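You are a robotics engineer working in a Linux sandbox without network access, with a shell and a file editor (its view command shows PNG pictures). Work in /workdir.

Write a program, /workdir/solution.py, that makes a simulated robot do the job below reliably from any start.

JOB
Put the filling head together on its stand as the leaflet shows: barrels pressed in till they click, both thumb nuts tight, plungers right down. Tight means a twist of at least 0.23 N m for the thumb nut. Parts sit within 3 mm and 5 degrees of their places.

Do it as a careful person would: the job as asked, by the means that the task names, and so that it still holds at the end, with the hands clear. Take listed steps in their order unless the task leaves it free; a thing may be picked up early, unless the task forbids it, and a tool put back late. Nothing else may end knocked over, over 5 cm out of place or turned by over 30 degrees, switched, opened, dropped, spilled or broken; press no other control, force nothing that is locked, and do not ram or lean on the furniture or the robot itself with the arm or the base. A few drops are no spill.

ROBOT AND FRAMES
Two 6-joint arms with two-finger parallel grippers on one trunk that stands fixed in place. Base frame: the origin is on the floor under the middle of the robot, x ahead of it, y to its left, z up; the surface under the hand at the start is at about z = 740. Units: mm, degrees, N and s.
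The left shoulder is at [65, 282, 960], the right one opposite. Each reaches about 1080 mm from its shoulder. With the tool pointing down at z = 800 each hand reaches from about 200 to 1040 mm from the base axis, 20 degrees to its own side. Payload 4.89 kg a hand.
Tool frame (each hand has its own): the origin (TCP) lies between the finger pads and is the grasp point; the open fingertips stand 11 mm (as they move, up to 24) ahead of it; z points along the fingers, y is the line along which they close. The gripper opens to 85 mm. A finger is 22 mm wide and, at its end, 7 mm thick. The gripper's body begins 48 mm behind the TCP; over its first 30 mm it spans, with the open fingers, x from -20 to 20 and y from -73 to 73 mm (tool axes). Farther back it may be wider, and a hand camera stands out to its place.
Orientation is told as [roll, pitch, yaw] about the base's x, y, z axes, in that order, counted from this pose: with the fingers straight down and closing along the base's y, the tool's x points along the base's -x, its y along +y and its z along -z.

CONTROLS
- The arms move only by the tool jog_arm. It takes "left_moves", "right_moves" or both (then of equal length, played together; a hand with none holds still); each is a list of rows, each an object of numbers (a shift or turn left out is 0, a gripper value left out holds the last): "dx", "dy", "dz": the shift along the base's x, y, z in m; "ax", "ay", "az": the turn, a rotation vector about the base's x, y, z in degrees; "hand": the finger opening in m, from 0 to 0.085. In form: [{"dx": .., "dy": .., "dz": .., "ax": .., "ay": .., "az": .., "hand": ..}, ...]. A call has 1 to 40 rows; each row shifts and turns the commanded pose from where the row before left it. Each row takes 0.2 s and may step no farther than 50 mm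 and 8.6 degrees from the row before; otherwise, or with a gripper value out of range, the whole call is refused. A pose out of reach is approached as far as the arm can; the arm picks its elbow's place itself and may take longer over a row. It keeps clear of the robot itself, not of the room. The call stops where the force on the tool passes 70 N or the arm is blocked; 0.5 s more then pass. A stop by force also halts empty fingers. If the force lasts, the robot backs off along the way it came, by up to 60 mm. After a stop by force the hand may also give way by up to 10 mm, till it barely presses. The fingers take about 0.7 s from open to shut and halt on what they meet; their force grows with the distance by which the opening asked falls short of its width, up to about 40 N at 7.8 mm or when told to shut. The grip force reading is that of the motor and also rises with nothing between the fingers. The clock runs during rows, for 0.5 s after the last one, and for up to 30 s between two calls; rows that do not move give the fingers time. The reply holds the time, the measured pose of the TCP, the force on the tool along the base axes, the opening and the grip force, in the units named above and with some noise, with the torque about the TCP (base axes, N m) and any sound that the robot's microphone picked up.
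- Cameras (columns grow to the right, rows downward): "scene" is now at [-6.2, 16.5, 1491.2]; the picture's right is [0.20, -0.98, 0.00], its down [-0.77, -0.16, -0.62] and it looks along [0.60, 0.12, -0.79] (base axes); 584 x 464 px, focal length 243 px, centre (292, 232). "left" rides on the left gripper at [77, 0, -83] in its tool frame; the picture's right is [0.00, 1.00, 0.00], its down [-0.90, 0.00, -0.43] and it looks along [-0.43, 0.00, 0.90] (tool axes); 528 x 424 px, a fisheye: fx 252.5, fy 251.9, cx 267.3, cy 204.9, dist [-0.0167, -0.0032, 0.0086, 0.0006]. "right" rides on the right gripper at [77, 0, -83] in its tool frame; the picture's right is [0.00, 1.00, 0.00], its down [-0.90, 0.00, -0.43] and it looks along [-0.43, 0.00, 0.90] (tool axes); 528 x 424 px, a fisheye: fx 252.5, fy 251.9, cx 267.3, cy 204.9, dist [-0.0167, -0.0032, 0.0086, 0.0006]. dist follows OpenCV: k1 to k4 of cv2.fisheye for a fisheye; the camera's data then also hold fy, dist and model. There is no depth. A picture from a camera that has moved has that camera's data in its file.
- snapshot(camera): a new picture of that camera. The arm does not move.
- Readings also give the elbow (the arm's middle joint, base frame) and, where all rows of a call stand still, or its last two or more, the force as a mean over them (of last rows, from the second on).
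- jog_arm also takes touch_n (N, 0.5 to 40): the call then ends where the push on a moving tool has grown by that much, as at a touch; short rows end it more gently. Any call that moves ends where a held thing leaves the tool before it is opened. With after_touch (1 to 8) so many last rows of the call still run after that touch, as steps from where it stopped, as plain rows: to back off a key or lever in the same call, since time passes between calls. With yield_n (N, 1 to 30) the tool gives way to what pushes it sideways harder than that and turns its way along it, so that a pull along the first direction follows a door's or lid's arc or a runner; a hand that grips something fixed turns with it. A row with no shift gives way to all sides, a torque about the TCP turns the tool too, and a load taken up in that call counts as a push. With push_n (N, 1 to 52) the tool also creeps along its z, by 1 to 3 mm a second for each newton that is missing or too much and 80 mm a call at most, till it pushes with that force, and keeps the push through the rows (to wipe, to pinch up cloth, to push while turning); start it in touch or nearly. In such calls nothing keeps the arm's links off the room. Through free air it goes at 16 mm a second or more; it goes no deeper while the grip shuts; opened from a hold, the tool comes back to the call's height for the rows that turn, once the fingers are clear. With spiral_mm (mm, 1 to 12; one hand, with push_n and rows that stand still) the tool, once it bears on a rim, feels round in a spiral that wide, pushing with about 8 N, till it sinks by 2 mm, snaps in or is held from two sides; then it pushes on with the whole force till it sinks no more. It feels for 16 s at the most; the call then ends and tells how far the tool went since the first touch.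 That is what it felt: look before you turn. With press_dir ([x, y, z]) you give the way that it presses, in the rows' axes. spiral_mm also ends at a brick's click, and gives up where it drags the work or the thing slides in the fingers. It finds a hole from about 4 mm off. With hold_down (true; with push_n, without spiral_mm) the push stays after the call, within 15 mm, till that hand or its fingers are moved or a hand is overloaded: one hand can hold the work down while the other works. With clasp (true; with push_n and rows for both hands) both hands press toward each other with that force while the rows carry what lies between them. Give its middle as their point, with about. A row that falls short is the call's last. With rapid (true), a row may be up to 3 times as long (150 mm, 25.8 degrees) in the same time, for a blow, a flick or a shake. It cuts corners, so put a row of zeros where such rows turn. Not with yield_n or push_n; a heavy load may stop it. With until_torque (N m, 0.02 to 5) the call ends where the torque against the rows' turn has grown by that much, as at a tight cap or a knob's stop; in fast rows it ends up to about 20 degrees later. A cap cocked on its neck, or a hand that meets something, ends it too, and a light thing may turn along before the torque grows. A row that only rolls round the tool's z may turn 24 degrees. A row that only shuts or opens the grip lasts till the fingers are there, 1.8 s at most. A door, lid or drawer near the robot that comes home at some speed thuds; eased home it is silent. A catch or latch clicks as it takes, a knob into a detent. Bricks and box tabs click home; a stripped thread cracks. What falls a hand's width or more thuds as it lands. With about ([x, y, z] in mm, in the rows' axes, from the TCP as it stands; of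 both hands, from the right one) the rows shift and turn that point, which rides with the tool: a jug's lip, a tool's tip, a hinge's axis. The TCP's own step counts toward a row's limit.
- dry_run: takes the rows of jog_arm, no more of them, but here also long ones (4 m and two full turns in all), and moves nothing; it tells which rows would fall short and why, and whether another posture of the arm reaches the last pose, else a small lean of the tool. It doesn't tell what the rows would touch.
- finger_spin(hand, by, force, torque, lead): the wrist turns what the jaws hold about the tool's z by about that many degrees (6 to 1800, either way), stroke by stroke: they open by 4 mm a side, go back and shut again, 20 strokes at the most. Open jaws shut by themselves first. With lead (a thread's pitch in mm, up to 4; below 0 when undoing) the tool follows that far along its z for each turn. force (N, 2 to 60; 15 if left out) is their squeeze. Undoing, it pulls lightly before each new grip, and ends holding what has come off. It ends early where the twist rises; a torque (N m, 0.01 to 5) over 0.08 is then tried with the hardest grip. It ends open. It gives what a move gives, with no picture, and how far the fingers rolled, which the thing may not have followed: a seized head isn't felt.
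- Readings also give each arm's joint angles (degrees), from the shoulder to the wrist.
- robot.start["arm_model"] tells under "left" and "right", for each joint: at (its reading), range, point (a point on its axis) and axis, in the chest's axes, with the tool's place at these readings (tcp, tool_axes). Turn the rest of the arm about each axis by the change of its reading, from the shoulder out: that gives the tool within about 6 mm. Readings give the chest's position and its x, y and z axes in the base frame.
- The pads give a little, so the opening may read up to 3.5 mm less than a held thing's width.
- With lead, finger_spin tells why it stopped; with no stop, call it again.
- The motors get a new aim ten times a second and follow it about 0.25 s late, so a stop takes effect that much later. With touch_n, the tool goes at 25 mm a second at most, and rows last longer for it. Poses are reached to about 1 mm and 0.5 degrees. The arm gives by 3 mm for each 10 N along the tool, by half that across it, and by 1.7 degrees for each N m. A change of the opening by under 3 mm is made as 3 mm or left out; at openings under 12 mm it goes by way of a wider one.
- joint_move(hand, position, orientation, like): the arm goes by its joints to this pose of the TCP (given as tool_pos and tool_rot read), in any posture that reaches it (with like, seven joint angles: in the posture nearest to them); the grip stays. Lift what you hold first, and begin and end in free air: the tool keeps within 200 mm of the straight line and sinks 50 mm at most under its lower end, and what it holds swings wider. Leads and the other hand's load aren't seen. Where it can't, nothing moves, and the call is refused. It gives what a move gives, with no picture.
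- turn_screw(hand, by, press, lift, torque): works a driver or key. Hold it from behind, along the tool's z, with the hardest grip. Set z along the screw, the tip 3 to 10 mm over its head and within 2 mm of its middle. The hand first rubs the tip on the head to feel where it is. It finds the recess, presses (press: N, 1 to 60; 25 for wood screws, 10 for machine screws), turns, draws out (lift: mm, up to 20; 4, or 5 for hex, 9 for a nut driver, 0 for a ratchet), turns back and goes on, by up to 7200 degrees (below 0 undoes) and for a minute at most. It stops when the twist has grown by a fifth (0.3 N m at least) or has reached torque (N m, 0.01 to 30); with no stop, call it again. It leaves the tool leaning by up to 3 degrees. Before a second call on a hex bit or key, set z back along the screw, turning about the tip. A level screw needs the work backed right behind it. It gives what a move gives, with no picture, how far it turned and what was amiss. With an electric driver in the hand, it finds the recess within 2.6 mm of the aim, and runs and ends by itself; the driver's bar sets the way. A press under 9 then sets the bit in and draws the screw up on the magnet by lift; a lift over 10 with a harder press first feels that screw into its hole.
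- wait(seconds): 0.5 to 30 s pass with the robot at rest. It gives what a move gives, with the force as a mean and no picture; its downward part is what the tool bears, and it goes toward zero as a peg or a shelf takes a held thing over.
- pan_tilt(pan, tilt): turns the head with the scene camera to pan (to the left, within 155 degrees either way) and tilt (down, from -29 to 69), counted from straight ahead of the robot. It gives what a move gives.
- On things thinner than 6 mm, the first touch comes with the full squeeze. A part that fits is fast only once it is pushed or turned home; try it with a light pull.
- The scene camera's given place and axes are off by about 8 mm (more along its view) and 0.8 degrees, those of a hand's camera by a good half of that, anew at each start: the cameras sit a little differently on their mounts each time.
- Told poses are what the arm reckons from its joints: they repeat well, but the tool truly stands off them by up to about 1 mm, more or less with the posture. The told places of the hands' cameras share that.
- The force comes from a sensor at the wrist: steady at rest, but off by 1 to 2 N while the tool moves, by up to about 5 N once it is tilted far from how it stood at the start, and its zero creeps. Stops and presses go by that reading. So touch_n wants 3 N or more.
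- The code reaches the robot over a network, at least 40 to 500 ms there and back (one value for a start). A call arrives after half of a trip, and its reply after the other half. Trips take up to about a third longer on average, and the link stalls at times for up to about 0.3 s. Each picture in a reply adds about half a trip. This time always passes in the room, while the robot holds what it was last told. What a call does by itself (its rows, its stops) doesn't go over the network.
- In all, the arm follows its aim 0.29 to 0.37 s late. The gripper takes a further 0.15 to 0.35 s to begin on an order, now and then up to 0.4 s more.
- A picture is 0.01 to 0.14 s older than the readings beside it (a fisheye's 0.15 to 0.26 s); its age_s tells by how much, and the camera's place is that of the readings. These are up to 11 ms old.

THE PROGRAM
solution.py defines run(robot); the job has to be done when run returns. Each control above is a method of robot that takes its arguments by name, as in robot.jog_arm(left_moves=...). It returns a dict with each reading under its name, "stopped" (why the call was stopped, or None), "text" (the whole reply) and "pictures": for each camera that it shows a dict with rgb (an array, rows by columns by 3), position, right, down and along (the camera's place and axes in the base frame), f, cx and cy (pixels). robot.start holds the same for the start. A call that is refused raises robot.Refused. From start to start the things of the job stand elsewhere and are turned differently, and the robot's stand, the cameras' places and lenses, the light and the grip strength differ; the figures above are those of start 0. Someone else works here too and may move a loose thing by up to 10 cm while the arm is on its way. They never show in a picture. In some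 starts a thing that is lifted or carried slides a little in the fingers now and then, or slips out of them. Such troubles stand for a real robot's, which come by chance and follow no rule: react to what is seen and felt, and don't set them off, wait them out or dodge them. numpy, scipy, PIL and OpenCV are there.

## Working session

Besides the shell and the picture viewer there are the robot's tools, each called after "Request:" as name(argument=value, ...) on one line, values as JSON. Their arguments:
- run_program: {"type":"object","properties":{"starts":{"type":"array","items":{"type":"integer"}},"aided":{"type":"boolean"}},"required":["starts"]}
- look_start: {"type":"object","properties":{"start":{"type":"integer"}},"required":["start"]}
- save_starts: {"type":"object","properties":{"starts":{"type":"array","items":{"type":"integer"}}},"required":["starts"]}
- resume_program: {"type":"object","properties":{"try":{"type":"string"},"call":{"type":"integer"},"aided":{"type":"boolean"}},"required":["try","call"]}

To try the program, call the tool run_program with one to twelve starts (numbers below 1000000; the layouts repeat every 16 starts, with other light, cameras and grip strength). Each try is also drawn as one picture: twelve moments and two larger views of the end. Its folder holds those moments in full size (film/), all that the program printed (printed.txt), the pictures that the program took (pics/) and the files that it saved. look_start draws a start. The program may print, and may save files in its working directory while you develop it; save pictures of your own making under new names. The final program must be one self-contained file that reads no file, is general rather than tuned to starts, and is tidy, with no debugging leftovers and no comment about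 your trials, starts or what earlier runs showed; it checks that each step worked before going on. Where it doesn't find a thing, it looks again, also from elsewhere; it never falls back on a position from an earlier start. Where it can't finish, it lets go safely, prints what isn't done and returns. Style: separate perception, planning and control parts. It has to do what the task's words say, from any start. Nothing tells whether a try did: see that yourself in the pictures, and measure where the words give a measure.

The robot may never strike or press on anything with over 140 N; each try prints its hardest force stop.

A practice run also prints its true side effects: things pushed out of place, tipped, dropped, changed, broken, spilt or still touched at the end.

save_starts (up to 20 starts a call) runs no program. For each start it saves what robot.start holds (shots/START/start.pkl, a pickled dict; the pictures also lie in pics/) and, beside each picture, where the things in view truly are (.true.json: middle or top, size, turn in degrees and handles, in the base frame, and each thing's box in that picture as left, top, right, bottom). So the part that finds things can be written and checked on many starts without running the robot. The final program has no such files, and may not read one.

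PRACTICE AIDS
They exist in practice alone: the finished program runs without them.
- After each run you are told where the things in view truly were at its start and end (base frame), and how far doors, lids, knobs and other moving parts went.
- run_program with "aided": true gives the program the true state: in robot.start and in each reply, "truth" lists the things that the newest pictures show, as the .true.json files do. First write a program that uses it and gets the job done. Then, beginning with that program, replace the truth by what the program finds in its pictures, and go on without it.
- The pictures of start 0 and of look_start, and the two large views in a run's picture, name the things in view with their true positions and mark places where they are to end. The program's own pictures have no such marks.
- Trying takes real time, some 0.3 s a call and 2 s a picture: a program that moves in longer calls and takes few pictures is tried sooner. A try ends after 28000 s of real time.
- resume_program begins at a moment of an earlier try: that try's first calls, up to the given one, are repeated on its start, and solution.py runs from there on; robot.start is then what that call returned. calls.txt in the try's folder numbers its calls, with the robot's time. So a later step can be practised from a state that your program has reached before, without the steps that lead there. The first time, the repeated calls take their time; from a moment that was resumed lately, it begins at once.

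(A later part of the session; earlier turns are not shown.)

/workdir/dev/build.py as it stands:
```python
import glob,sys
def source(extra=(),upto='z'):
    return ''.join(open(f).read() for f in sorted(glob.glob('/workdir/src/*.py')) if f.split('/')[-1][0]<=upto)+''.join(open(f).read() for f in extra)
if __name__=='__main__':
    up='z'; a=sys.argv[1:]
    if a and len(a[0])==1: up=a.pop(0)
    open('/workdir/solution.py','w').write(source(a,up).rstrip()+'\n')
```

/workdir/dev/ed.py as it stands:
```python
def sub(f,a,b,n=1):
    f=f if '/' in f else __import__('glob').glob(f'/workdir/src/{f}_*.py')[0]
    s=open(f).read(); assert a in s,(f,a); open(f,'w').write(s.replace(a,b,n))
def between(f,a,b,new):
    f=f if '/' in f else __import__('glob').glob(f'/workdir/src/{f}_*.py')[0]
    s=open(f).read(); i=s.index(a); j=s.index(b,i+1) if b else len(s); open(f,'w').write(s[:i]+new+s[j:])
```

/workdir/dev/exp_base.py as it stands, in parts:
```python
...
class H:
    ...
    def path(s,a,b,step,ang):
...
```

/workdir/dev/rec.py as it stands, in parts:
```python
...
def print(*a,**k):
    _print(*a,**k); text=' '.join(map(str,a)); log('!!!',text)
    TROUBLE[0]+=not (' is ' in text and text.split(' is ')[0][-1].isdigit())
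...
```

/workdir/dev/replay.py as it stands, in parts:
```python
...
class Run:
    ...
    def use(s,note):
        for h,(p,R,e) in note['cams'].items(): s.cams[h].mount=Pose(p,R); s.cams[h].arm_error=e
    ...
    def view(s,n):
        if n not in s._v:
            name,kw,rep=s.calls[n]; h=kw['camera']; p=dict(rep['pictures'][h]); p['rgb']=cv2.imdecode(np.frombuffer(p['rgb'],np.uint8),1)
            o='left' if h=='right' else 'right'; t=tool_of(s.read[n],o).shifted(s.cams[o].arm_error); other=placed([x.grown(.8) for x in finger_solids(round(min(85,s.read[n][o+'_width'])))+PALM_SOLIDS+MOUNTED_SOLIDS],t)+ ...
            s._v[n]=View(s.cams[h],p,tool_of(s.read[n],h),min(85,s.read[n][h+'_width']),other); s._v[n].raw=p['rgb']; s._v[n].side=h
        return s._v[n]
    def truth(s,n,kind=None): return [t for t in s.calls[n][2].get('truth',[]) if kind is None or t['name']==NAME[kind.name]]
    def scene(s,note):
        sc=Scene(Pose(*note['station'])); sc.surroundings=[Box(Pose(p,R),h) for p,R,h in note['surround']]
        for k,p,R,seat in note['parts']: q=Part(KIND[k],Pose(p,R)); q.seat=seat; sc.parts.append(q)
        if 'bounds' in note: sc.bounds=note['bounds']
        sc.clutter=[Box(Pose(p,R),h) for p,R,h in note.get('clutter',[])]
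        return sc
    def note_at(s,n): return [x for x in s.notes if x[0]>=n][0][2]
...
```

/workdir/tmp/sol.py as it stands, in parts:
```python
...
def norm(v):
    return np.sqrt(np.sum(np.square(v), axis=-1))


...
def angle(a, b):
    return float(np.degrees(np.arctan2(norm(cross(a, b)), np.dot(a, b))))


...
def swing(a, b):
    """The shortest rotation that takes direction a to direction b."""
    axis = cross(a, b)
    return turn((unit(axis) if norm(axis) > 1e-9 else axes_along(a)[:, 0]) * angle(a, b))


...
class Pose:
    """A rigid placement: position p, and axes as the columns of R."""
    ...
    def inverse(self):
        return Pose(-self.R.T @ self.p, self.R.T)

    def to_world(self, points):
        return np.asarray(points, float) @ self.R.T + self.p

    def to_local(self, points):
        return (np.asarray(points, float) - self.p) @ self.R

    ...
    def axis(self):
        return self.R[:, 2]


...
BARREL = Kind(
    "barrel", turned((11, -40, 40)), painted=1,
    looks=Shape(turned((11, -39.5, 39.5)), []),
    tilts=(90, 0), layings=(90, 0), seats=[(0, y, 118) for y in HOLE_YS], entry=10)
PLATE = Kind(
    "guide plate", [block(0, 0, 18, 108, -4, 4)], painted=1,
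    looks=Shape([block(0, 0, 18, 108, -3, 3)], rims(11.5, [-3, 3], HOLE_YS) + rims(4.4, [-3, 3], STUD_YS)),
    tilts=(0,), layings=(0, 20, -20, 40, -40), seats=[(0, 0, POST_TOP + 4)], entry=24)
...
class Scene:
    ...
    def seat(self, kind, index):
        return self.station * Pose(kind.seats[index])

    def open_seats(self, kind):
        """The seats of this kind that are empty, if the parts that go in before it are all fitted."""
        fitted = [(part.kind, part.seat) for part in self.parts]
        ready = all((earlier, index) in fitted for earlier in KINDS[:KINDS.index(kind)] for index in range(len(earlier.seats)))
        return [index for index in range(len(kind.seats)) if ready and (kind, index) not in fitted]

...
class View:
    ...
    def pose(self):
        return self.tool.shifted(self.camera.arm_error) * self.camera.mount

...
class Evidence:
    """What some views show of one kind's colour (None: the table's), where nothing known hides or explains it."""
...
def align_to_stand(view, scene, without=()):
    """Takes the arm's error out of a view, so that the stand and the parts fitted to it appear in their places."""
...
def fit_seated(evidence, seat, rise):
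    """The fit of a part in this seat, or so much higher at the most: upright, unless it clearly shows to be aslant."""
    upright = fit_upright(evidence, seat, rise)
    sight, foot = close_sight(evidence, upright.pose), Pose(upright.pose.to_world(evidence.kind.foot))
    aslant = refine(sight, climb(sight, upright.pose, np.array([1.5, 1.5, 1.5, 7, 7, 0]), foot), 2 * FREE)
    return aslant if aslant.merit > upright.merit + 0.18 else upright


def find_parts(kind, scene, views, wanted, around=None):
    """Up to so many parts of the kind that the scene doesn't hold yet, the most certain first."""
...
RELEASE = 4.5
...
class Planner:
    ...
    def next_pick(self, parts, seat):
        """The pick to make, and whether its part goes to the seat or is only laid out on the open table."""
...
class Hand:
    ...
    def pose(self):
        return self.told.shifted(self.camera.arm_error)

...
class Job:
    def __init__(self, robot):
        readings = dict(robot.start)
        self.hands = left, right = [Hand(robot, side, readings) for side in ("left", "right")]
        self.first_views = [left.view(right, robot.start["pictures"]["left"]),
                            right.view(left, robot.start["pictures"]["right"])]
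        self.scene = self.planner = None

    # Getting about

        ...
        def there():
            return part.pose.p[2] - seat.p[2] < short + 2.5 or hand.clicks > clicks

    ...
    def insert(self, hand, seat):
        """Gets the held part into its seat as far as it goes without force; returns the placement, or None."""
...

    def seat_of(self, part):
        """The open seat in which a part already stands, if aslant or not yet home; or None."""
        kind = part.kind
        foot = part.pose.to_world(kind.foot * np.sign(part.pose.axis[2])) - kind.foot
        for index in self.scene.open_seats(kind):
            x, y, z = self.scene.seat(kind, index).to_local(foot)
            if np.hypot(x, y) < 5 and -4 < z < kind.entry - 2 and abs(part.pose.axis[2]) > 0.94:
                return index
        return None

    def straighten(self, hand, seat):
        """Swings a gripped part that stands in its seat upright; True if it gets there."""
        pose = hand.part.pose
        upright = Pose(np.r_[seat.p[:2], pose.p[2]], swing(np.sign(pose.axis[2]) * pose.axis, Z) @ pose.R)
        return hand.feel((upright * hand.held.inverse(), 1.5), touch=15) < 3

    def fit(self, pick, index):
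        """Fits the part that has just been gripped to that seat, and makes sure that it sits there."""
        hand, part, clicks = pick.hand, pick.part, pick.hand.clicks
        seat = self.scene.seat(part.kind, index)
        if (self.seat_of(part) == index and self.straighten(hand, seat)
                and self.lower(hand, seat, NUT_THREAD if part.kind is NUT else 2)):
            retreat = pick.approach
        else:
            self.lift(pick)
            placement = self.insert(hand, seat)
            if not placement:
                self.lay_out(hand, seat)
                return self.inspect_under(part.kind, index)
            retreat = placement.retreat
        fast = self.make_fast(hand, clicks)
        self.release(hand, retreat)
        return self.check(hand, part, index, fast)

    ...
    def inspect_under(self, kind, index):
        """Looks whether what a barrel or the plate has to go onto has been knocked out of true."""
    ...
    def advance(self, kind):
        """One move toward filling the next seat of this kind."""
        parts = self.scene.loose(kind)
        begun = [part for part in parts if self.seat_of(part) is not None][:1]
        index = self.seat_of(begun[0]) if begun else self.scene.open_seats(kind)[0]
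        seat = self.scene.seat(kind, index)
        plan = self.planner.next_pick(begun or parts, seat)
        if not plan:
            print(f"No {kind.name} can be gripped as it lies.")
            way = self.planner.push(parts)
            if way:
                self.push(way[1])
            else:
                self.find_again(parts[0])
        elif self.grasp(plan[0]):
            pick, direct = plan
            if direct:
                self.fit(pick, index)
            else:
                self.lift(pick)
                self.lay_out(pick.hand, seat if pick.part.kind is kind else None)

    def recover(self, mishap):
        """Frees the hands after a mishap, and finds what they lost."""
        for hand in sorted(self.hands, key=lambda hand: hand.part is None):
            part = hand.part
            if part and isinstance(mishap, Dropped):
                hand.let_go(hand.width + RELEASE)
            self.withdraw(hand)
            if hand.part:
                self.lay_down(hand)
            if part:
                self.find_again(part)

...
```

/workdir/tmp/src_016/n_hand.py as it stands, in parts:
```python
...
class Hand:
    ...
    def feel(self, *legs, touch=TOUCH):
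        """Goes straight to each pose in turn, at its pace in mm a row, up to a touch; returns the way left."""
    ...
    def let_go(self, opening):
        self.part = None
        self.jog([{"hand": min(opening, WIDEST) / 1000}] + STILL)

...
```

```bash
cd /workdir && cat tmp/tk.py; cat dev/replay.py; cat runs/017_start82/printed.txt | head -70
```

```text
import sys; sys.path.insert(0,'/workdir/dev')
from replay import *
C=pickle.load(open('/workdir/tmp/cases.pkl','rb'))
for i in map(int,sys.argv[1:]):
    c=C[i]; r=Run(c['run']); r.use(c['note']); sc=r.scene(c['note']); V=[r.view(x) for x in c['snaps']]
    sc.parts+=find_parts(PLATE,sc,V,1,np.array(c['truth'][0]['centre'])); under=[p for p in sc.parts if p.kind is BARREL]
    V=[align_to_stand(v,sc,under) for v in V]; T=[t for s in c['snaps'] for t in r.truth(s,BARREL)]
    for p in under:
        f=fit_seated(Evidence(BARREL,V,sc,[p]),p.pose,0); t=min(T,key=lambda t:norm(p.pose.p-t['centre']))
        print(i,p.seat,f'm{f.match:.2f} s{f.share:.2f}',f.plausible and angle(f.pose.axis,Z)<4,(f.pose.p-p.pose.p).round(1),round(angle(f.pose.axis,Z),1),'err',(f.pose.p-t['centre']).round(1),t['tilt'])
from lib import *
KIND={k.name:k for k in KINDS}
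class Run:
    def __init__(s,name):
        d=pickle.load(open(f'/workdir/runs/{name}/calls.pkl','rb')); s.start=d['start']; st=s.start
        s.cams={h:Camera(st['pictures'][h],tool_of(st,h)) for h in('left','right')}
        s.first=[View(s.cams[h],st['pictures'][h],tool_of(st,h),85) for h in s.cams]
        s.calls={}; s.notes=[]; s.read={0:dict(st)}; n=0; cur=dict(st)
        for name,kw,rep in d['calls']:
            if name=='note': s.notes.append((n,kw,rep)); continue
            n+=1; s.calls[n]=(name,kw,rep); cur={**cur,**{k:v for k,v in rep.items() if k!='pictures'}}; s.read[n]=cur
        s._v={}; s.use(s.notes[min(2,len(s.notes)-1)][2])
    def use(s,note):
        for h,(p,R,e) in note['cams'].items(): s.cams[h].mount=Pose(p,R); s.cams[h].arm_error=e
    def snaps(s,a=0,b=10**9): return [n for n,c in s.calls.items() if c[0]=='snapshot' and a<=n<=b]
    def view(s,n):
        if n not in s._v:
            name,kw,rep=s.calls[n]; h=kw['camera']; p=dict(rep['pictures'][h]); p['rgb']=cv2.imdecode(np.frombuffer(p['rgb'],np.uint8),1)
            o='left' if h=='right' else 'right'; t=tool_of(s.read[n],o).shifted(s.cams[o].arm_error); other=placed([x.grown(.8) for x in finger_solids(round(min(85,s.read[n][o+'_width'])))+PALM_SOLIDS+MOUNTED_SOLIDS],t)+limb_solids(ArmModel(s.start['arm_model'][o],s.start['chest position']),t)
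            s._v[n]=View(s.cams[h],p,tool_of(s.read[n],h),min(85,s.read[n][h+'_width']),other); s._v[n].raw=p['rgb']; s._v[n].side=h
        return s._v[n]
    def truth(s,n,kind=None): return [t for t in s.calls[n][2].get('truth',[]) if kind is None or t['name']==NAME[kind.name]]
    def scene(s,note):
        sc=Scene(Pose(*note['station'])); sc.surroundings=[Box(Pose(p,R),h) for p,R,h in note['surround']]
        for k,p,R,seat in note['parts']: q=Part(KIND[k],Pose(p,R)); q.seat=seat; sc.parts.append(q)
        if 'bounds' in note: sc.bounds=note['bounds']
        sc.clutter=[Box(Pose(p,R),h) for p,R,h in note.get('clutter',[])]
        return sc
    def note_at(s,n): return [x for x in s.notes if x[0]>=n][0][2]
def zoom(v,centre,half,k):
    px=v.project(np.asarray(centre,float)); M=np.float32([[k,0,half*k-px[0]*k],[0,k,half*k-px[1]*k]])
    return cv2.warpAffine(np.ascontiguousarray(v.raw[:,:,::-1]),M,(int(2*half*k),)*2,flags=cv2.INTER_CUBIC),M
def overlay(im,M,v,solids,col=(0,0,255),hiders=()):
    P=v.project(visible_edges(Shape(solids,[]),v.pose.p,solids+list(hiders),2.5)[0]); dots(im,P@M[:,:2].T+M[:,2]-.5,1,col,0)
Nozzle 1 is set into the shelf.
Nozzle 2 is set into the shelf.
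Nozzle 3 is set into the shelf.
Barrel 1 is pressed in till it clicked.
The barrel isn't where it was; looking for it.
Barrel 2 is pressed in till it clicked.
Barrel 3 is pressed in till it clicked.
Mishap: the guide plate slipped out of the left hand.
Mishap: the left arm has no clear way.
Guide plate 1 is pressed down to its stop.
Thumb nut 1 is tightened to 0.4 N m.
Thumb nut 2 is tightened to 0.4 N m.
The plunger met a rim; lifting it again.
The plunger met a rim; lifting it again.
Mishap: the right arm has no clear way.
The plunger met a rim; lifting it again.
The plunger met a rim; lifting it again.
Mishap: the right arm has no clear way.
The plunger met a rim; lifting it again.
The plunger met a rim; lifting it again.
Mishap: the plunger slipped out of the left hand.
The plunger met a rim; lifting it again.
The plunger met a rim; lifting it again.
The plunger met a rim; lifting it again.
The plunger met a rim; lifting it again.
The plunger met a rim; lifting it again.
The plunger met a rim; lifting it again.
The plunger met a rim; lifting it again.
The plunger met a rim; lifting it again.
The plunger met a rim; lifting it again.
The plunger met a rim; lifting it again.
The plunger met a rim; lifting it again.
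The plunger met a rim; lifting it again.
The plunger met a rim; lifting it again.
The plunger met a rim; lifting it again.
The plunger met a rim; lifting it again.
The plunger met a rim; lifting it again.
The plunger met a rim; lifting it again.
The plunger met a rim; lifting it again.
The plunger met a rim; lifting it again.
The plunger met a rim; lifting it again.
Not done: plunger 1, plunger 2, plunger 3.
```

```bash
cd /workdir && cat src/b_models.py | sed -n 1,202p
```

```text
# ======================================================================================================
# Models: the station, the parts and the gripper
# ======================================================================================================

TABLE_HEIGHT = 740.0

# The station's frame stands on the table under the middle hole of the shelf, with x to the rear.
HOLE_YS = (0, -42, 42)
STUD_YS = (-94, 94)
SHELF_TOP, POST_TOP, STUD_TOP = 72, 140, 164
PLATE_REST = Pose([-120, 0, 20])
PEGS = [np.array([10, 215 + y, 4]) for y in (-44, 0, 44)]
PLUNGER_SLOTS = [np.array([10, -215 + y, 6]) for y in (-44, 0, 44)]

# Solids, and the rims of the holes in them as flat discs.
Shape = namedtuple("Shape", "solids holes")
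STAND = Shape(
    [block(0, 0, 45, 112, 0, 10), block(0, 0, 20, 84, 62, SHELF_TOP)]
    + [block(0, y, 12, 10, 10, POST_TOP) for y in STUD_YS] + [post(0, y, 4, POST_TOP, STUD_TOP) for y in STUD_YS],
    [post(0, y, 6.7, SHELF_TOP, SHELF_TOP) for y in HOLE_YS])
NOZZLE_RACK = Shape([block(-80, 215, 18, 78, 0, 3), block(-80, 215, 16, 62, 3, 46)],
                    [post(-80, 215 + y, 6.5, 46, 46) for y in (-44, 0, 44)])
PEG_PLATE = Shape([block(10, 215, 18, 78, 0, 4)] + [post(x, y, 7.6, z, 18) for x, y, z in PEGS], [])
PLUNGER_RACK = Shape([block(10, -215, 18, 78, 0, 3), block(10, -215, 16, 62, 3, 26)],
                     [post(x, y, 8.6, 26, 26) for x, y, _ in PLUNGER_SLOTS])
LANDMARKS = [STAND, NOZZLE_RACK, PEG_PLATE, PLUNGER_RACK]
FIXED_SOLIDS = ([solid for fixture in LANDMARKS for solid in fixture.solids]
                + [block(0, 0, 25, 64, 10, 16), block(-120, 0, 22, 95, 0, 3)]
                + [block(-120, y, 18, 5, 3, 16) for y in (-66, 66)])

LEAFLET_HALF_WIDTH, LEAFLET_HALF_DEPTH, LEAFLET_HEIGHT = 210, 96.5, 265


def leaf(side):
    """One of the two leaves of a tent card that stands about its frame's origin and faces along -x."""
    lean = np.degrees(np.arctan2(LEAFLET_HALF_DEPTH, LEAFLET_HEIGHT))
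    half = [1, LEAFLET_HALF_WIDTH, np.hypot(LEAFLET_HALF_DEPTH, LEAFLET_HEIGHT) / 2]
    return Box(Pose([side * (LEAFLET_HALF_DEPTH / 2 - 1), 0, LEAFLET_HEIGHT / 2], turn(-side * lean * Y)), half)


LEAFLET = Shape([leaf(-1), leaf(1)], [])


class Kind:
    """A kind of part. Its frame lies at its middle, with z up as it sits in the filling head.

    solids: the first is the body that is gripped; so many as painted tells have the kind's colour.
    looks: its shape as its edges show in a picture, which chamfers make slimmer.
    tilts: those of its axis in which it rests on a table; layings: those in which it may be let go there.
    seats: its places in the station's frame; entry: how far over its seat it first meets a rim.
    """

    def __init__(self, name, solids, painted, looks, tilts, layings, seats, entry):
        self.name, self.solids, self.painted, self.looks = name, solids, solids[:painted], looks
        self.tilts, self.layings = tilts, layings
        self.seats, self.entry = [np.array(seat, float) for seat in seats], entry
        self.body = solids[0]
        self.round, self.reversible = isinstance(self.body, Cylinder), len(solids) == 1
        self.width, self.size = 2 * self.body.half[0], self.body.half.max()
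        self.grain = self.body.half.prod() ** (1 / 3) / 6
        self.skin = np.vstack([solid.skin(5) for solid in solids])
        for hole in looks.holes:
            self.skin = self.skin[norm((self.skin - hole.pose.p)[:, :2]) > hole.half[0] + 0.5]
        self.reach = self.skin[:, 2].max()
        self.foot = min(solid.pose.p[2] - solid.half[2] for solid in self.painted) * Z
        self.blob = np.average([solid.pose.p for solid in self.painted], axis=0,
                               weights=[solid.half[0] * solid.half[2] for solid in self.painted])

    def height(self, axes):
        """How far its middle stands above its lowest point."""
        return -(self.skin @ axes[2]).min()


def turned(*sections):
    """The solids of a round part, from its sections (radius, bottom, top)."""
    return [post(0, 0, *section) for section in sections]


def rims(radius, heights, ys=(0,)):
    return [post(0, y, radius, z, z) for y in ys for z in heights]


NOZZLE = Kind(
    "nozzle", turned((14, 11, 27), (6, 1, 11), (3.5, -3, 1), (1.5, -27, -3)), painted=3,
    looks=Shape(turned((13.5, 11.2, 27), (5.8, 1, 11.2), (1.5, -26.5, 1)), []),
    tilts=(89.5, 72, 180), layings=(89.5, 55, 180), seats=[(0, y, 61) for y in HOLE_YS], entry=38)
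BARREL = Kind(
    "barrel", turned((11, -40, 40)), painted=1,
    looks=Shape(turned((11, -39.5, 39.5)), []),
    tilts=(90, 0), layings=(90, 0), seats=[(0, y, 118) for y in HOLE_YS], entry=10)
PLATE = Kind(
    "guide plate", [block(0, 0, 18, 108, -4, 4)], painted=1,
    looks=Shape([block(0, 0, 18, 108, -3, 3)], rims(11.5, [-3, 3], HOLE_YS) + rims(4.4, [-3, 3], STUD_YS)),
    tilts=(0,), layings=(0, 20, -20, 40, -40), seats=[(0, 0, POST_TOP + 4)], entry=24)
NUT = Kind(
    "thumb nut", turned((14, -3, 8.5), (8.5, -8.5, -3)), painted=2,
    looks=Shape(turned((13.5, -3.5, 9), (8.5, -8.3, -3.5)), rims(4.2, [-8.3, 9])),
    tilts=(0, 180, 90), layings=(0, 90, 180), seats=[(0, y, POST_TOP + 16.5) for y in STUD_YS], entry=16)
PLUNGER = Kind(
    "plunger", turned((11, 43, 57), (3, -41, 43), (8, 6, 11), (8, -57, -41)), painted=1,
    looks=Shape(turned((10.3, 43.2, 57.5), (3, -41, 43.2), (8, 6.5, 11.5), (8.2, -54.8, -41)), []),
    tilts=(88.3,), layings=(88.3, 60), seats=[(0, y, 135) for y in HOLE_YS], entry=80)
KINDS = [NOZZLE, BARREL, PLATE, NUT, PLUNGER]
RACKED = {BARREL: [peg + 40 * Z for peg in PEGS], PLATE: [PLATE_REST.p],
          PLUNGER: [slot + 57 * Z for slot in PLUNGER_SLOTS]}


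class Part:
    """One part: where it is believed to be, and the number of the seat in which it is fitted."""

    def __init__(self, kind, pose):
        self.kind, self.pose, self.seat = kind, pose, None

    @property
    def solids(self):
        return placed(self.kind.solids, self.pose)

    @contextmanager
    def supposed_at(self, pose):
        kept, self.pose = self.pose, pose
        yield
        self.pose = kept


class Scene:
    """All that is known to stand on the table."""

    def __init__(self, station):
        self.station = station
        self.fixtures = placed(FIXED_SOLIDS, station)
        self.surroundings, self.clutter, self.parts = [], [], []
        self.bounds = np.array([[-400, -560], [380, 560]], float)

    @property
    def table(self):
        return self.station.p[2]

    @property
    def top(self):
        return block(*self.bounds.mean(axis=0), *np.ptp(self.bounds, axis=0) / 2, -10, 0).moved(self.station)

    def seat(self, kind, index):
        return self.station * Pose(kind.seats[index])

    def open_seats(self, kind):
        """The seats of this kind that are empty, if the parts that go in before it are all fitted."""
        fitted = [(part.kind, part.seat) for part in self.parts]
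        ready = all((earlier, index) in fitted for earlier in KINDS[:KINDS.index(kind)] for index in range(len(earlier.seats)))
        return [index for index in range(len(kind.seats)) if ready and (kind, index) not in fitted]

    def loose(self, kind):
        return [part for part in self.parts if part.kind is kind and part.seat is None]

    def part_solids(self, without=()):
        return [solid for part in self.parts if part not in without for solid in part.solids]

    def solids(self, without=()):
        return self.fixtures + self.surroundings + self.part_solids(without)

    def obstacles(self, without=()):
        """The solids to keep clear of, with a wide berth for what is no part of the job."""
        clutter = [box for box in self.clutter if all(box.distance(part.pose.p) > 0 for part in self.parts)]
        return self.fixtures + [solid.grown(5) for solid in self.surroundings] + clutter + self.part_solids(without)


def bar(start, end, half_width, half_thickness):
    """A flat link between two points of the tool's y-z plane."""
    start, end = np.r_[0, start], np.r_[0, end]
    along = end - start
    return Box(Pose((start + end) / 2, axes_from(along, cross(along, X))),
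               [half_width, half_thickness, norm(along) / 2 + 4])


WIDEST = 85.0
PAD_HALF_WIDTH, PAD_LENGTH = 11.0, 37.5


def fingertip(opening):
    """How far the fingertips stand ahead of the TCP."""
    return np.sqrt(57.5 ** 2 - (min(opening, WIDEST) / 2 - 5.7) ** 2) - 33


@lru_cache(maxsize=None)
def finger_solids(opening):
    tip, gap = fingertip(opening), opening / 2
    elbow = np.interp(opening, [28, WIDEST], [59.5, 62]), np.interp(opening, [0, 28, WIDEST], [-63, -71, -87])
    solids = []
    for side in (-1, 1):
        inner, outer = (side * (gap + 7.5), tip - 44.5), (side * (gap + 25.5), tip - 51)
        solids += [block(0, side * (gap + 3.75), PAD_HALF_WIDTH, 3.75, tip - PAD_LENGTH, tip),
                   block(0, side * (gap + 10.5), 8, 3, tip - 42, tip - 6),
                   bar(inner, outer, 13.5, 6.5),
                   bar(outer, (side * elbow[0], elbow[1]), 13.5, 6.5),
                   bar(inner, (side * 13.2, -77.5), 19.5, 6.5)]
    return solids


PALM_SOLIDS = [block(0, 0, 20, 20, -80, -50), block(0, 0, 25, 36, -100, -64), post(0, 0, 38, -145, -92)]
MOUNTED_SOLIDS = [block(-43, 0, 12, 15, -120, -80), block(55, 0, 25, 16, -128, -102),
                  Box(Pose([85, 0, -99], turn(-25.5 * Y)), [23, 23, 21])]
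```

```bash
cd /workdir && grep -n "def next_pick" -A48 src/m_grips.py; grep -n "note\|snapshot" runs/017_start82/calls.txt | sed -n 1,5p; sed -n 1,40p dev/rec.py
```

```text
300:    def next_pick(self, parts, seat):
301-        """The pick to make, and whether its part goes to the seat or is only laid out on the open table."""
302-        direct = self.fitting(parts, seat, {})
303-        indirect = None if direct and direct[0] < 8 else self.any_pick(parts)
304-        if direct and (not indirect or direct[0] < indirect[0] + 4):
305-            return direct[1], True
306-        if not indirect:
307-            skin = np.vstack([part.pose.to_world(part.kind.skin) for part in parts])
308-            indirect = self.any_pick([other for other in self.scene.parts
309-                                      if other.seat is None and other not in parts and near(other.solids, skin, 45)])
310-        return indirect and (indirect[1], False)
311-
312-    def push(self, parts):
313-        """The cost and the best way to push one of the parts to where it can be gripped, or None."""
314-        def search(part, shift):
315-            cost, spaces = norm(shift) / 30, [self.space(hand, [part], parked=True) for hand in self.hands]
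316-            yield cost, None
317-            if slips_through(spaces[0], part, np.outer(np.linspace(0.1, 1, 10), shift)):
318-                stances = [hand_axes(bearing(shift) + yaw, lean) for yaw in range(0, 360, 90) for lean in PUSHING_LEANS]
319-                best = cheapest(search_push(space, hand, part, shift, axes, *contact)
320-                                for space, hand in zip(spaces, self.hands) for axes in stances
321-                                for contact in product((20, 12, 6, 4), {False, part.kind is PLATE}))
322-                with part.supposed_at(part.pose.shifted(shift)):
323-                    after = best and self.any_pick([part])
324-                if after:
325-                    yield cost + best[0] + after[0] / 2, best[1]
326-
327-        return cheapest(search(part, reach * heading(yaw))
328-                        for part in parts for reach in (20, 45, 80, 130) for yaw in range(0, 360, 30))
329-
330-    def open_places(self, part):
331-        """The costs and places on the table where there is room for the part."""
332-        scene, solids = self.scene, self.scene.obstacles([part])
333-        spots = grid(np.arange(-310, 100, 35), np.arange(-400, 401, 50), [0])
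334-        spots = spots[np.all((spots[:, :2] > scene.bounds[0] + 110) & (spots[:, :2] < scene.bounds[1] - 110), axis=1)]
335-        places = scene.station.to_world(spots)
336-        rooms = np.min([solid.distance(places + 10 * Z) for solid in solids], axis=0) - part.kind.skin.max()
337-        costs = (norm(places - part.pose.p) / 200 + np.maximum(0, 70 - rooms) / 15
338-                 + np.maximum(0, spots[:, 0] + 200) / 60 + np.maximum(0, 400 - places[:, 0]) / 40)
339-        return [(cost, place) for cost, place, room in zip(costs, places, rooms) if room > 25]
340-
341-    def laying_out(self, hand, seat):
342-        """How to lay the held part on the open table: if it can be, so that it can go from there to the seat."""
343-        part, kind, placements, trials = hand.part, hand.part.kind, {}, iter(range(12))
344-        space, places = self.space(hand, [part], clearance=-3, parked=True), self.open_places(part)
345-
346-        def search(cost, place, axes, short, onward):
347-            pose = Pose(place + kind.height(axes) * Z, axes)
348-            tool = pose * hand.held.inverse()
3:3 9.1 s snapshot
5:5 12.6 s snapshot
7:7 16.4 s snapshot
9:9 21.1 s snapshot
11:11 27.3 s snapshot


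# ---- development recorder (not part of the final program)
import pickle, time, traceback
LOG=open('log.txt','w'); CALLS=[]; TRUTH=[[]]; CUR=[None]; T0=time.time(); LIMIT=dict(clock=2200,real=5000,trouble=25); TROUBLE=[0]
def log(*a): _print(*a,file=LOG,flush=True)
_print=print
class Abort(BaseException): pass
def fmt(v,n=1): return '['+' '.join(f'{x:.{n}f}' for x in v)+']'
class Rec:
    def __init__(s,r): s._r=r; s.start=r.start; s.Refused=r.Refused; s.n=0; s.clock=0
    def __getattr__(s,name):
        def f(**kw):
            if s.clock>LIMIT['clock'] or time.time()-T0>LIMIT['real'] or TROUBLE[0]>LIMIT['trouble']: raise Abort('watchdog')
            s.n+=1; t=time.time(); rep=getattr(s._r,name)(**kw); small=dict(rep); t=time.time()-t
            if rep.get('pictures'): small['pictures']={k:{**p,'rgb':cv2.imencode('.png',np.asarray(p['rgb']))[1].tobytes()} for k,p in rep['pictures'].items()}
            CALLS.append((name,kw,small))
            if name=='snapshot': TRUTH[0]=rep.get('truth') or TRUTH[0]; log(f'  #{s.n} r{t:.0f} snap',kw['camera']); return rep
            s.clock=rep['clock']; h=kw.get('hand') or ('left' if 'left_moves' in kw else 'right'); rows=kw.get(h+'_moves',[])
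            opt=' '.join(f'{k}={v}' for k,v in kw.items() if not k.endswith('_moves'))
            extra=[l for l in rep['text'].split('\n') if not l.startswith(('left','right','chest','head','clock','stopped'))]
            stop=(rep['stopped'] or '').replace('the force on the tool changed by as much as was asked','TOUCH').split('; the commanded')[0]
            log(f"  #{s.n} r{t:.0f} t{rep['clock']:.0f} {h[0]} {name[:3]} {len(rows)} {opt} {fmt(rep[h+'_tool_pos'])} F{fmt(rep[h+'_ft_force'],0)} w{rep[h+'_width']}",stop[:200],extra or '')
            return rep
        return f
NAMES={'nozzle':'filling nozzle','barrel':'dosing barrel','guide plate':'guide plate','thumb nut':'thumb nut','plunger':'dosing plunger'}
def vs_truth(kind,pose):
    T=[t for t in TRUTH[0] if t['name']==NAMES[kind.name]]; a=angle(pose.axis,Z)
    if not T: return f'tilt {a:.1f}'
    t=min(T,key=lambda t:norm(pose.p-t['centre']))
    return f"err{fmt(pose.p-t['centre'])} tilt {a:.1f}/{t['tilt']}"
def note(name,part,result):
    J=CUR[0]; sc=J.scene
    CALLS.append(('note',name,dict(parts=[(p.kind.name,p.pose.p,p.pose.R,p.seat) for p in sc.parts],which=[i for i,p in enumerate(sc.parts) if p is part],station=(sc.station.p,sc.station.R),bounds=sc.bounds,
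        cams={h.side:(h.camera.mount.p,h.camera.mount.R,h.camera.arm_error) for h in J.hands},surround=[(s.pose.p,s.pose.R,s.half) for s in sc.surroundings],
        clutter=[(s.pose.p,s.pose.R,s.half) for s in sc.clutter],result=(result.pose.p,result.pose.R) if isinstance(result,Fit) else None)))
DEPTH=[0]
def spy(name,show):
    old=globals()[name]
    def new(*a,**k):
```

```bash
cd /workdir && grep -n "snap\|Mishap\|plate" runs/017_start82/log.txt | sed -n '/#14[0-9] /,/#21[0-9] /p' | cut -c1-200 | head -60; grep -n "def look_round" -B1 -A3 src/o_job.py | head; grep -n "def viewpoint" -A36 src/m_grips.py
```

```text
197:  #141 r2 snap left
198:  #142 r2 snap right
201:next_pick === guide plate left direct=True at[-120 -0 20] slant0 w36 c0.0 open52 lean0 camz0.0 lift1 (1.0s)
204:  #145 r2 snap left
205:fit_again guide plate m0.71 s0.47 moved[0.0 -0.4 -0.0] 0.0deg err[0.5 -0.1 0.3] tilt 0.3/0 (0.3s)
209:DROP guide plate 20
211:!!! Mishap: the guide plate slipped out of the left hand.
215:  #153 r2 snap left
217:  #155 r2 snap left
219:  #157 r2 snap left
220:find_parts 3v guide plate [-25 3 79]130 (12.2s)
222:next_pick === guide plate left direct=True at[-25 3 79] slant0 w36 c1.5 open52 lean50 camz0.0 lift1 (0.1s)
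224:  #159 r2 snap left
225:fit_again guide plate m0.72 s0.40 moved[-0.6 -0.4 -0.0] 0.1deg err[-0.7 -0.4 0.9] tilt 129.7/129 (0.3s)
229:!!! Mishap: the left arm has no clear way.
237:  #169 r2 snap left
239:  #171 r2 snap left
242:  #174 r2 snap left
243:find_parts 3v guide plate [-310 -149 4]0 (2.7s)
245:next_pick === guide plate right direct=True at[-310 -149 4] slant0 w36 c2.5 open52 lean0 camz0.0 lift1 (0.0s)
248:  #177 r2 snap right
249:fit_again guide plate m0.77 s0.70 moved[-0.2 -0.0 -0.0] 0.0deg err[-284.5 -151.8 -73.8] tilt 0.0/129 (0.4s)
254:  #182 r2 snap right
256:  #184 r2 snap left
257:fit_held 2v guide plate m0.75 s0.55 moved[0.2 0.4 -0.3] 0.1deg err[0.5 0.7 0.3] tilt 0.3/180 (0.6s)
264:  #189 r2 snap right
265:  #190 r2 snap left
266:fit_seated 2v guide plate m0.77 s0.68 moved[0.3 0.3 -0.1] 0.2deg err[0.5 -0.4 0.1] tilt 0.2/180 (0.4s)
267:!!! Guide plate 1 is pressed down to its stop.
270:  #192 r1 snap right
276:  #197 r2 snap right
277:  #198 r3 snap left
287:  #205 r1 snap right
288:  #206 r2 snap left
293:  #208 r3 snap right
300:  #214 r1 snap right
95-
96:    def look_round(self, hands, marks, views, count, without=(), shunned=()):
97-        """The given views and so many more of the marks, each from a new side, by the hand that does it best."""
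98-        views = list(views)
99-        for _ in range(count):
368:    def viewpoint(self, hand, marks, seen_from, without=(), shunned=()):
369-        """The cost and the way (no legs, to stay) to a pose from which the hand's camera sees much of the marks.
370-
371-        The view is to differ from those from the given points, and the hand must have a way out again.
372-        None if there is no such pose.
373-        """
374-        space, point = self.space(hand, clearance=20, shunned=shunned), marks.mean(axis=0)
375-        other = self.other(hand)
376-        hiders = near(self.scene.solids(without), marks, 150) + other.solids
377-
378-        def search(tool, cost):
379-            eye = tool.to_world(hand.camera.mount.p)
380-            apart = min([90 - abs(90 - angle(eye - point, earlier - point)) for earlier in seen_from] + [60])
381-            glare, crossing = max(0, 32 - angle(eye - point, Z)), max(0, 60 - hand.sign * (eye - other.pose.p)[1])
382-            cost += norm(eye - point) / 100 + (60 - apart) / 10 + glare / 8 + crossing / 60
383-            cost += norm(tool.p - hand.pose.p) / 400 + norm(rotvec(tool.R @ hand.pose.R.T)) / 150
384-            yield cost, None
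385-            if space.gap(tool, hand.opening) >= ROOMY:
386-                seen = unhidden(marks, eye, hiders + placed(finger_solids(round(hand.opening)), tool))
387-                seen &= unit((tool * hand.camera.mount).to_local(marks))[:, 2] > 0.65
388-                cost += 8 * (1 - seen.mean()) + strain(hand.arm, tool)
389-                yield cost, None
390-                legs = [] if tool is here else space.route(hand.pose, tool, hand.opening, patience=6)
391-                if legs is not None and seen.any() and space.route(tool, hand.park, hand.opening, patience=6):
392-                    yield cost, legs
393-
394-        here = hand.pose
395-        return cheapest([search(here, 0)] + [search(tool, 1) for tool in viewpoints(hand.camera, point)
396-                                             if tool.p[2] > self.scene.table + 70])
397-
398-
```

```bash
cd /workdir && python3 dev/build.py && cat > tmp/t82.py <<'E'
import sys; sys.path.insert(0,'/workdir/dev')
from replay import *
r=Run('017_start82')
for snaps,at in (([182,184],184),([189,190,197,198],198),([153,155,157],157)):
    note=r.note_at(at); r.use(note); sc=r.scene(note); V=[r.view(x) for x in snaps]
    under=[p for p in sc.parts if p.kind is BARREL]
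    V=[align_to_stand(v,sc,under) for v in V]; T=[t for s in snaps for t in r.truth(s,BARREL)]
    for p in under:
        f=fit_seated(Evidence(BARREL,V,sc,[p]),p.pose,0); t=min(T,key=lambda t:norm(p.pose.p-t['centre']))
        print(at,p.seat,f'm{f.match:.2f} s{f.share:.2f}',f.plausible,(f.pose.p-p.pose.p).round(1),round(angle(f.pose.axis,Z),1),'err',(f.pose.p-t['centre']).round(1),t['tilt'])
        if t['tilt']%180>15 and t['tilt']<165:
            sc.parts.remove(p)
            for q in find_parts(BARREL,sc,V,1,p.pose.p): print('   find',(q.pose.p-t['centre']).round(1),round(angle(q.pose.axis,Z),1), p.pose.to_local(q.pose.to_world(BARREL.foot*np.sign(q.pose.axis[2]))-BARREL.foot).round(1))
            sc.parts.append(p)
E
OMP_NUM_THREADS=1 python3 tmp/t82.py
```

```text
184 2 m0.52 s0.19 False [ 10.2 -16.4  -3.1] 29.4 err [ 10.4 -16.1  -2.9] 0
184 0 m0.00 s0.00 False [0. 0. 0.] 0.0 err [-25.7   0.3  -0.8] 28
   find [-0.1 -0.   0.6] 27.6 [ 7.1 -0.6  5.9]
184 1 m0.00 s0.00 False [0. 0. 0.] 0.0 err [0.3 0.3 0.2] 180
198 2 m0.73 s0.72 True [-0.6 -0.3  0.3] 0.6 err [-0.3  0.   0.6] 0
198 0 m0.00 s0.15 False [-0.1 -0.4  1.4] 0.1 err [-25.8  -0.1   0.6] 28
   find [ 0.1 -0.   1.4] 151.4 [ 6.7 -0.6  7. ]
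198 1 m0.71 s0.69 True [-0.6 -0.3  0.4] 0.2 err [-0.3  0.   0.6] 180
157 2 m0.80 s0.37 True [-0.4  0.4  0.1] 0.4 err [-0.2  0.8  0.3] 0
157 0 m0.53 s0.21 False [23.3  2.6 -6.4] 31.9 err [-3.4  2.  -7.1] 29
   find [ 34.4 -15.2 -17.7] 87.8 [25.9  4.3 21.5]
157 1 m0.75 s0.48 True [-3.1 -8.   1.8] 9.0 err [ 0.1 -0.7  0.1] 171
```

```bash
cd /workdir && cp -r src tmp/src_017 && PYTHONPATH=dev python3 - <<'E'
from ed import *
sub('b','''        return -(self.skin @ axes[2]).min()
''','''        return -(self.skin @ axes[2]).min()

    def righted(self, pose):
        """Where its middle would be, were it set upright on its foot."""
        return pose.to_world(self.foot * np.sign(pose.axis[2])) - self.foot
''')
between('o','    def seat_of(self, part):','    def fit(self, pick, index):','''    def seat_of(self, part):
        """The open seat in which a part already stands, if aslant or not yet home; or None."""
        kind = part.kind
        for index in self.scene.open_seats(kind):
            x, y, z = self.scene.seat(kind, index).to_local(kind.righted(part.pose))
            if np.hypot(x, y) < 9 and -4 < z < kind.entry - 1 and abs(part.pose.axis[2]) > 0.8:
                return index
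        return None

    def straighten(self, hand, seat):
        """Swings a gripped part that stands in its seat upright; True if it gets there."""
        kind, pose = hand.part.kind, hand.part.pose
        upright = Pose(np.r_[seat.p[:2], kind.righted(pose)[2]], swing(np.sign(pose.axis[2]) * pose.axis, Z) @ pose.R)
        return hand.feel((upright * hand.held.inverse(), 1.5), touch=15) < 3

''')
sub('o','''        self.scene = self.planner = None
''','''        self.scene = self.planner = None
        self.plate_fell = False
''')
sub('o','''        """One move toward filling the next seat of this kind."""
''','''        """One move toward filling the next seat of this kind.

        A plate that fell may have knocked the barrels, so they are inspected once it lies clear of them.
        """
''')
sub('o','''        plan = self.planner.next_pick(begun or parts, seat)
''','''        wary = kind is PLATE and self.plate_fell and not begun
        if wary and norm((parts[0].pose.p - seat.p)[:2]) > 150:
            self.plate_fell = False
            return self.inspect_under(kind, index)
        plan = self.planner.next_pick(begun or parts, seat)
''')
sub('o','''            if direct:
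''','''            if direct and not wary:
''')
sub('o','''                hand.let_go(hand.width + RELEASE)
''','''                self.plate_fell |= part.kind is PLATE
                hand.let_go(hand.width + RELEASE)
''')
E
cat src/n_hand.py; cat dev/drop.py
```

```text
# ======================================================================================================
# Control: one hand
# ======================================================================================================

TOUCH = 5.0
STILL = [{}, {}]


class Mishap(Exception):
    """A step that didn't go as planned."""


class Dropped(Mishap):
    """The part has left the fingers."""


def rows_through(start, poses):
    """The rows of a move. The robot takes shifts in tenths of a mm, so the rounding is kept from adding up."""
    shifts = np.diff(np.round([pose.p - start.p for pose in [start] + poses], 1), axis=0) / 1000
    turns = [rotvec(b.R @ a.R.T) for a, b in zip([start] + poses, poses)]
    return [dict(zip(("dx", "dy", "dz", "ax", "ay", "az"), np.r_[step].tolist())) for step in zip(shifts, turns)]


class Hand:
    """One arm with its gripper and its camera, and the part that it holds."""

    def __init__(self, robot, side, readings):
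        self.robot, self.side, self.readings = robot, side, readings
        self.sign = 1 if side == "left" else -1
        self.arm = ArmModel(robot.start["arm_model"][side], readings["chest position"])
        self.camera = Camera(robot.start["pictures"][side], self.told)
        self.park = Pose([380, 480 * self.sign, TABLE_HEIGHT + 380], TOOL_DOWN)
        self.part = self.held = self.width = None
        self.clicks = 0

    @property
    def told(self):
        axes = Rotation.from_euler("xyz", self.readings[f"{self.side}_tool_rot"], degrees=True).as_matrix()
        return Pose(self.readings[f"{self.side}_tool_pos"], axes @ TOOL_DOWN)

    @property
    def pose(self):
        return self.told.shifted(self.camera.arm_error)

    @property
    def opening(self):
        return min(self.readings[f"{self.side}_width"], WIDEST)

    @property
    def parked(self):
        return norm(self.pose.p - self.park.p) < 20

    @property
    def load(self):
        return self.part and (self.part.kind, self.held)

    @property
    def solids(self):
        gripper = [solid.grown(0.8) for solid in finger_solids(round(self.opening)) + PALM_SOLIDS + MOUNTED_SOLIDS]
        return placed(gripper, self.pose) + limb_solids(self.arm, self.pose)

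    def view(self, other, picture=None):
        """The given picture, or else a new one, as a view in which the other hand may show."""
        picture = picture or self.robot.snapshot(camera=self.side)["pictures"][self.side]
        return View(self.camera, picture, self.told, self.opening, other.solids)

    def _call(self, control, **arguments):
        """Runs one control and takes in its readings; returns why it stopped early, if it did."""
        try:
            reply = control(**arguments)
        except self.robot.Refused as refusal:
            raise Mishap(f"the {self.side} arm refused a move: {refusal}") from None
        self.readings.update(reply)
        self.clicks += any(line.startswith("heard") and ("snap" in line or "click" in line)
                           for line in reply["text"].splitlines())
        stopped = reply["stopped"] or ""
        if self.part:
            self.part.pose = self.pose * self.held
            if self.opening < 1.5 or "left the tool" in stopped and self.opening < self.width - 1:
                raise Dropped(f"the {self.part.kind.name} slipped out of the {self.side} hand")
            if self.opening < self.width - 4:
                self.width = self.opening
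                raise Mishap(f"the {self.part.kind.name} has turned in the {self.side} hand")
        return stopped

    def jog(self, rows, **options):
        for first in range(0, len(rows), 40):
            stopped = self._call(self.robot.jog_arm, **{f"{self.side}_moves": rows[first:first + 40]}, **options)
            if stopped:
                return stopped
        return ""

    def _aimable(self, goal):
        """The nearest pose that lies whole millimetres away: the arm aims no finer."""
        return Pose(self.pose.p + np.round(goal.p - self.pose.p), goal.R)

    def follow(self, legs, opening=None):
        """Goes through free air along the legs of a route, halting at each corner, and then sets the fingers."""
        goal = self._aimable(legs[-1][-1])
        poses = [pose for leg in legs for pose in leg[(len(leg) + 1) % 2::2] + leg[-1:]]
        rows = rows_through(self.pose, poses + [goal])
        if opening is not None and abs(opening - self.opening) > 1:
            rows.append({"hand": opening / 1000})
        stopped = self.jog(rows)
        if stopped or norm(self.pose.p - goal.p) > 6:
            raise Mishap(f"the {self.side} arm didn't get where it was sent: {stopped or 'out of reach'}")

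    def feel(self, *legs, touch=TOUCH):
        """Goes straight to each pose in turn, at its pace in mm a row, up to a touch; returns the way left."""
        poses = [self.pose]
        for goal, pace in legs:
            start, goal = poses[-1], self._aimable(goal)
            shift, twisted = goal.p - start.p, rotvec(goal.R @ start.R.T)
            count = int(max(norm(shift) / pace, norm(twisted) / 3)) + 1
            poses += [Pose(start.p + u * shift, turn(u * twisted) @ start.R) for u in np.arange(1, count + 1) / count]
        self.jog(rows_through(poses[0], poses[1:]) + STILL, touch_n=touch)
        return norm(poses[-1].p - self.pose.p)

    def shift(self, shift, pace=5, touch=TOUCH):
        return self.feel((self.pose.shifted(shift), pace), touch=touch)

    def press(self, force):
        """Pushes down till the push has grown by this much; False if nothing stands against it."""
        return self.shift(-(force / 2 + 10) * Z, 1.2, force) > 2

    def shut(self):
        self.jog([{"hand": 0.0}] + STILL)

    def hold(self, part, held):
        self.part, self.held, self.width = part, held, self.opening
        part.pose = self.pose * held

    def let_go(self, opening):
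        self.part = None
        self.jog([{"hand": min(opening, WIDEST) / 1000}] + STILL)

    def screw(self, degrees, pitch, torque):
        """Turns what lies between the fingers, by so much or up to this torque; True if it got to the torque."""
        self.part = None
        return "torque asked for" in self._call(self.robot.finger_spin, hand=self.side, by=degrees, lead=pitch, torque=torque)




# ---- development: drops on purpose, to practise the recovery
LIMIT.update(clock=3000,real=6000,trouble=50); DROPS={}; DICE=[None]
_jog=Hand.jog
def jog(s,rows,**opt):
    if DICE[0] is None: DICE[0]=np.random.default_rng(int(abs(s.robot.start['left_tool_pos'][0]*977+s.robot.start['pictures']['left']['position'][0]*1e3+time.time())))
    if s.part and not opt and len(rows)>7:
        key=s.part.kind,len(CUR[0].scene.open_seats(s.part.kind)); n=DROPS.get(key,0)
        if DICE[0].random()<({NOZZLE:.12,BARREL:.12,PLATE:1,NUT:.3,PLUNGER:.2}[key[0]] if n==0 else .2 if n==1 and key[0] is PLATE else 0):
            DROPS[key]=n+1; k=int(DICE[0].integers(len(rows)//3 if key[0] is PLATE and n==0 and len(rows)<34 else 0,min(len(rows),34)-3)); rows=[dict(r) for r in rows[:k+4]]; rows[k]['hand']=min(.085,(s.width+7)/1000)
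            log('DROP',s.part.kind.name,k); rows+=[{'hand':0.0},{}]
    return _jog(s,rows,**opt)
Hand.jog=jog
_fa=Job.find_again
def find_again(s,part):
    _fa(s,part)
    log('TRUTH',[(fmt(s.scene.station.to_local(np.array(t['centre'])),0),t['tilt']) for t in TRUTH[0] if t['name']==NAMES[part.kind.name]])
Job.find_again=find_again
```

```bash
cd /workdir && sed -n 40,80p dev/rec.py; grep -n "def hand_axes" -A6 src/*.py; grep -n "def search_push" -A34 src/m_grips.py
```

```text
    def new(*a,**k):
        t=time.process_time(); DEPTH[0]+=1
        try: r=old(*a,**k)
        finally: DEPTH[0]-=1
        if not DEPTH[0]: log(name,show(r,*a),f'({time.process_time()-t:.1f}s)'); note(name,a[0],r)
        return r
    globals()[name]=new
def showfit(r,kind,before): return f"{kind.name} m{r.match:.2f} s{r.share:.2f} moved{fmt(r.pose.p-before.p)} {angle(r.pose.axis,before.axis):.1f}deg {vs_truth(kind,r.pose)}"
spy('fit_again',lambda r,p,*a:showfit(r,p.kind,p.pose))
spy('fit_held',lambda r,p,t,v,*a:f'{len(v)}v '+showfit(r,p.kind,p.pose))
spy('fit_seated',lambda r,e,pose,rise:f'{len(e.layers)}v '+showfit(r,e.kind,pose))
spy('find_parts',lambda r,k,sc,v,*a:f'{len(v)}v {k.name} '+'; '.join(fmt(sc.station.to_local(p.pose.p),0)+f'{angle(p.pose.axis,Z):.0f}' for p in r))
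spy('calibrate',lambda r,*a:f'{fmt(r[0].p)} yaw {bearing(r[0].R[:,0]):.2f} q{r[1]:.2f} '+' '.join(fmt(h.camera.arm_error) for h in CUR[0].hands))
def spym(cls,name,show):
    old=getattr(cls,name)
    def new(s,*a,**k):
        t=time.process_time(); r=old(s,*a,**k); log(name,show(r,*a),f'({time.process_time()-t:.1f}s)'); return r
    setattr(cls,name,new)
spym(Planner,'next_pick',lambda r,*a:r and f"=== {r[0].part.kind.name} {r[0].hand.side} direct={r[1]} at{fmt(CUR[0].scene.station.to_local(r[0].part.pose.p),0)} slant{angle(r[0].grip.tool.axis,-Z):.0f} w{r[0].grip.width:.0f} c{r[0].grip.cost:.1f} open{r[0].opening:.0f} lean{angle(r[0].tool.axis,-Z):.0f} camz{r[0].grip.tool.R[2,0]:.1f} lift{len(r[0].lift)}")
spym(Planner,'push',lambda r,*a:r and f"{r[1].hand.side} {fmt(CUR[0].scene.station.to_local(r[1].tool.p),0)} by{fmt(r[1].shift,0)} lean{angle(r[1].tool.axis,-Z):.0f}")
spym(Job,'straighten',lambda r,hand,seat:f'{r} part-seat {fmt(hand.part.pose.p-seat.p)}')
spym(Planner,'laying_out',lambda r,*a:r and fmt(CUR[0].scene.station.to_local(r.tool.p),0))
spym(Job,'line_up',lambda r,*a:r and f'short{r.short} az{bearing(r.tool.axis):.0f}')
spym(Job,'lower',lambda r,hand,seat,*a:f'{r} part-seat {fmt(hand.part.pose.p-seat.p)}')
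def print(*a,**k):
    _print(*a,**k); text=' '.join(map(str,a)); log('!!!',text)
    TROUBLE[0]+=not (' is ' in text and text.split(' is ')[0][-1].isdigit())
_run=run; _init=Job.__init__
def __init(s,r): CUR[0]=s; _init(s,r)
Job.__init__=__init
def run(robot):
    try: _run(Rec(robot))
    except BaseException: print(traceback.format_exc()[-1200:])
    finally:
        log('real',round(time.time()-T0),'cpu',round(time.process_time()))
        pickle.dump(dict(start=robot.start,calls=CALLS),open('calls.pkl','wb'))
src/k_arm.py:72:def hand_axes(yaw, lean=0.0):
src/k_arm.py-73-    """Fingers down, with the camera looking along yaw; lean raises the fingers toward that side."""
src/k_arm.py-74-    return turn(yaw * Z) @ turn(-lean * Y) @ TOOL_DOWN
src/k_arm.py-75-
src/k_arm.py-76-
src/k_arm.py-77-def glide(arm, start, goal):
src/k_arm.py-78-    """The poses of a straight move, up to 16 mm and 4 degrees apart; None where the arm can't follow.
148:def search_push(space, hand, part, shift, axes, depth, in_hole):
149-    """A search (see cheapest) for how to push a part with the shut fingertips, from behind or in its middle hole.
150-
151-    They reach so far below its top.
152-    """
153-    cost = angle(axes[:, 2], -Z) / 10 + 4 / depth + in_hole
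154-    yield cost, None
155-    ahead, skin = unit(shift), part.pose.to_world(part.kind.skin)
156-    middle = np.r_[part.pose.to_world(part.kind.blob)[:2], skin[:, 2].max() - depth]
157-    tool = Pose(middle - axes @ [-np.sign(axes[2, 0].round(2)) * PAD_HALF_WIDTH, 0, fingertip(0)], axes)
158-    rear = np.max((middle - skin[np.abs((skin - middle) @ cross(ahead, Z)) < 14]) @ ahead)
159-    for behind in [0] if in_hole else rear + np.arange(10, 40, 2):
160-        if not near(finger_solids(0), tool.to_local(skin + behind * ahead), 2.5):
161-            break
162-    else:
163-        return
164-    tool, stroke, gap = tool.shifted(-behind * ahead), shift + 4 * ahead, 6
165-    for start, way in ((tool, stroke), (tool.shifted(-Z), 45 * Z), (tool.shifted(stroke), 45 * Z)):
166-        gap = space.gap_along(start, way, 0, gap)
167-        if gap < TIGHTEST:
168-            return
169-    yield cost + crowding(gap) + strain(space.arm, tool), Push(hand, part, tool, stroke)
170-
171-
172-def search_pick(space, hand, part, grip, tool, cost):
173-    """A search (see cheapest) for how to come to this grip and leave with the part."""
174-    cost += grip.cost + max(0, angle(tool.axis, -Z) - 35) / 12
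175-    yield cost, None
176-    shut = space.gap(tool, grip.width, None, 6)
177-    if shut < TIGHTEST:
178-        return
179-    cost += strain(space.arm, tool)
180-    yield cost + crowding(shut), None
181-    best = TIGHTEST, None, None
182-    for opening in sorted({min(grip.width + extra, WIDEST) for extra in (16, 10, 6)}, reverse=True):
```

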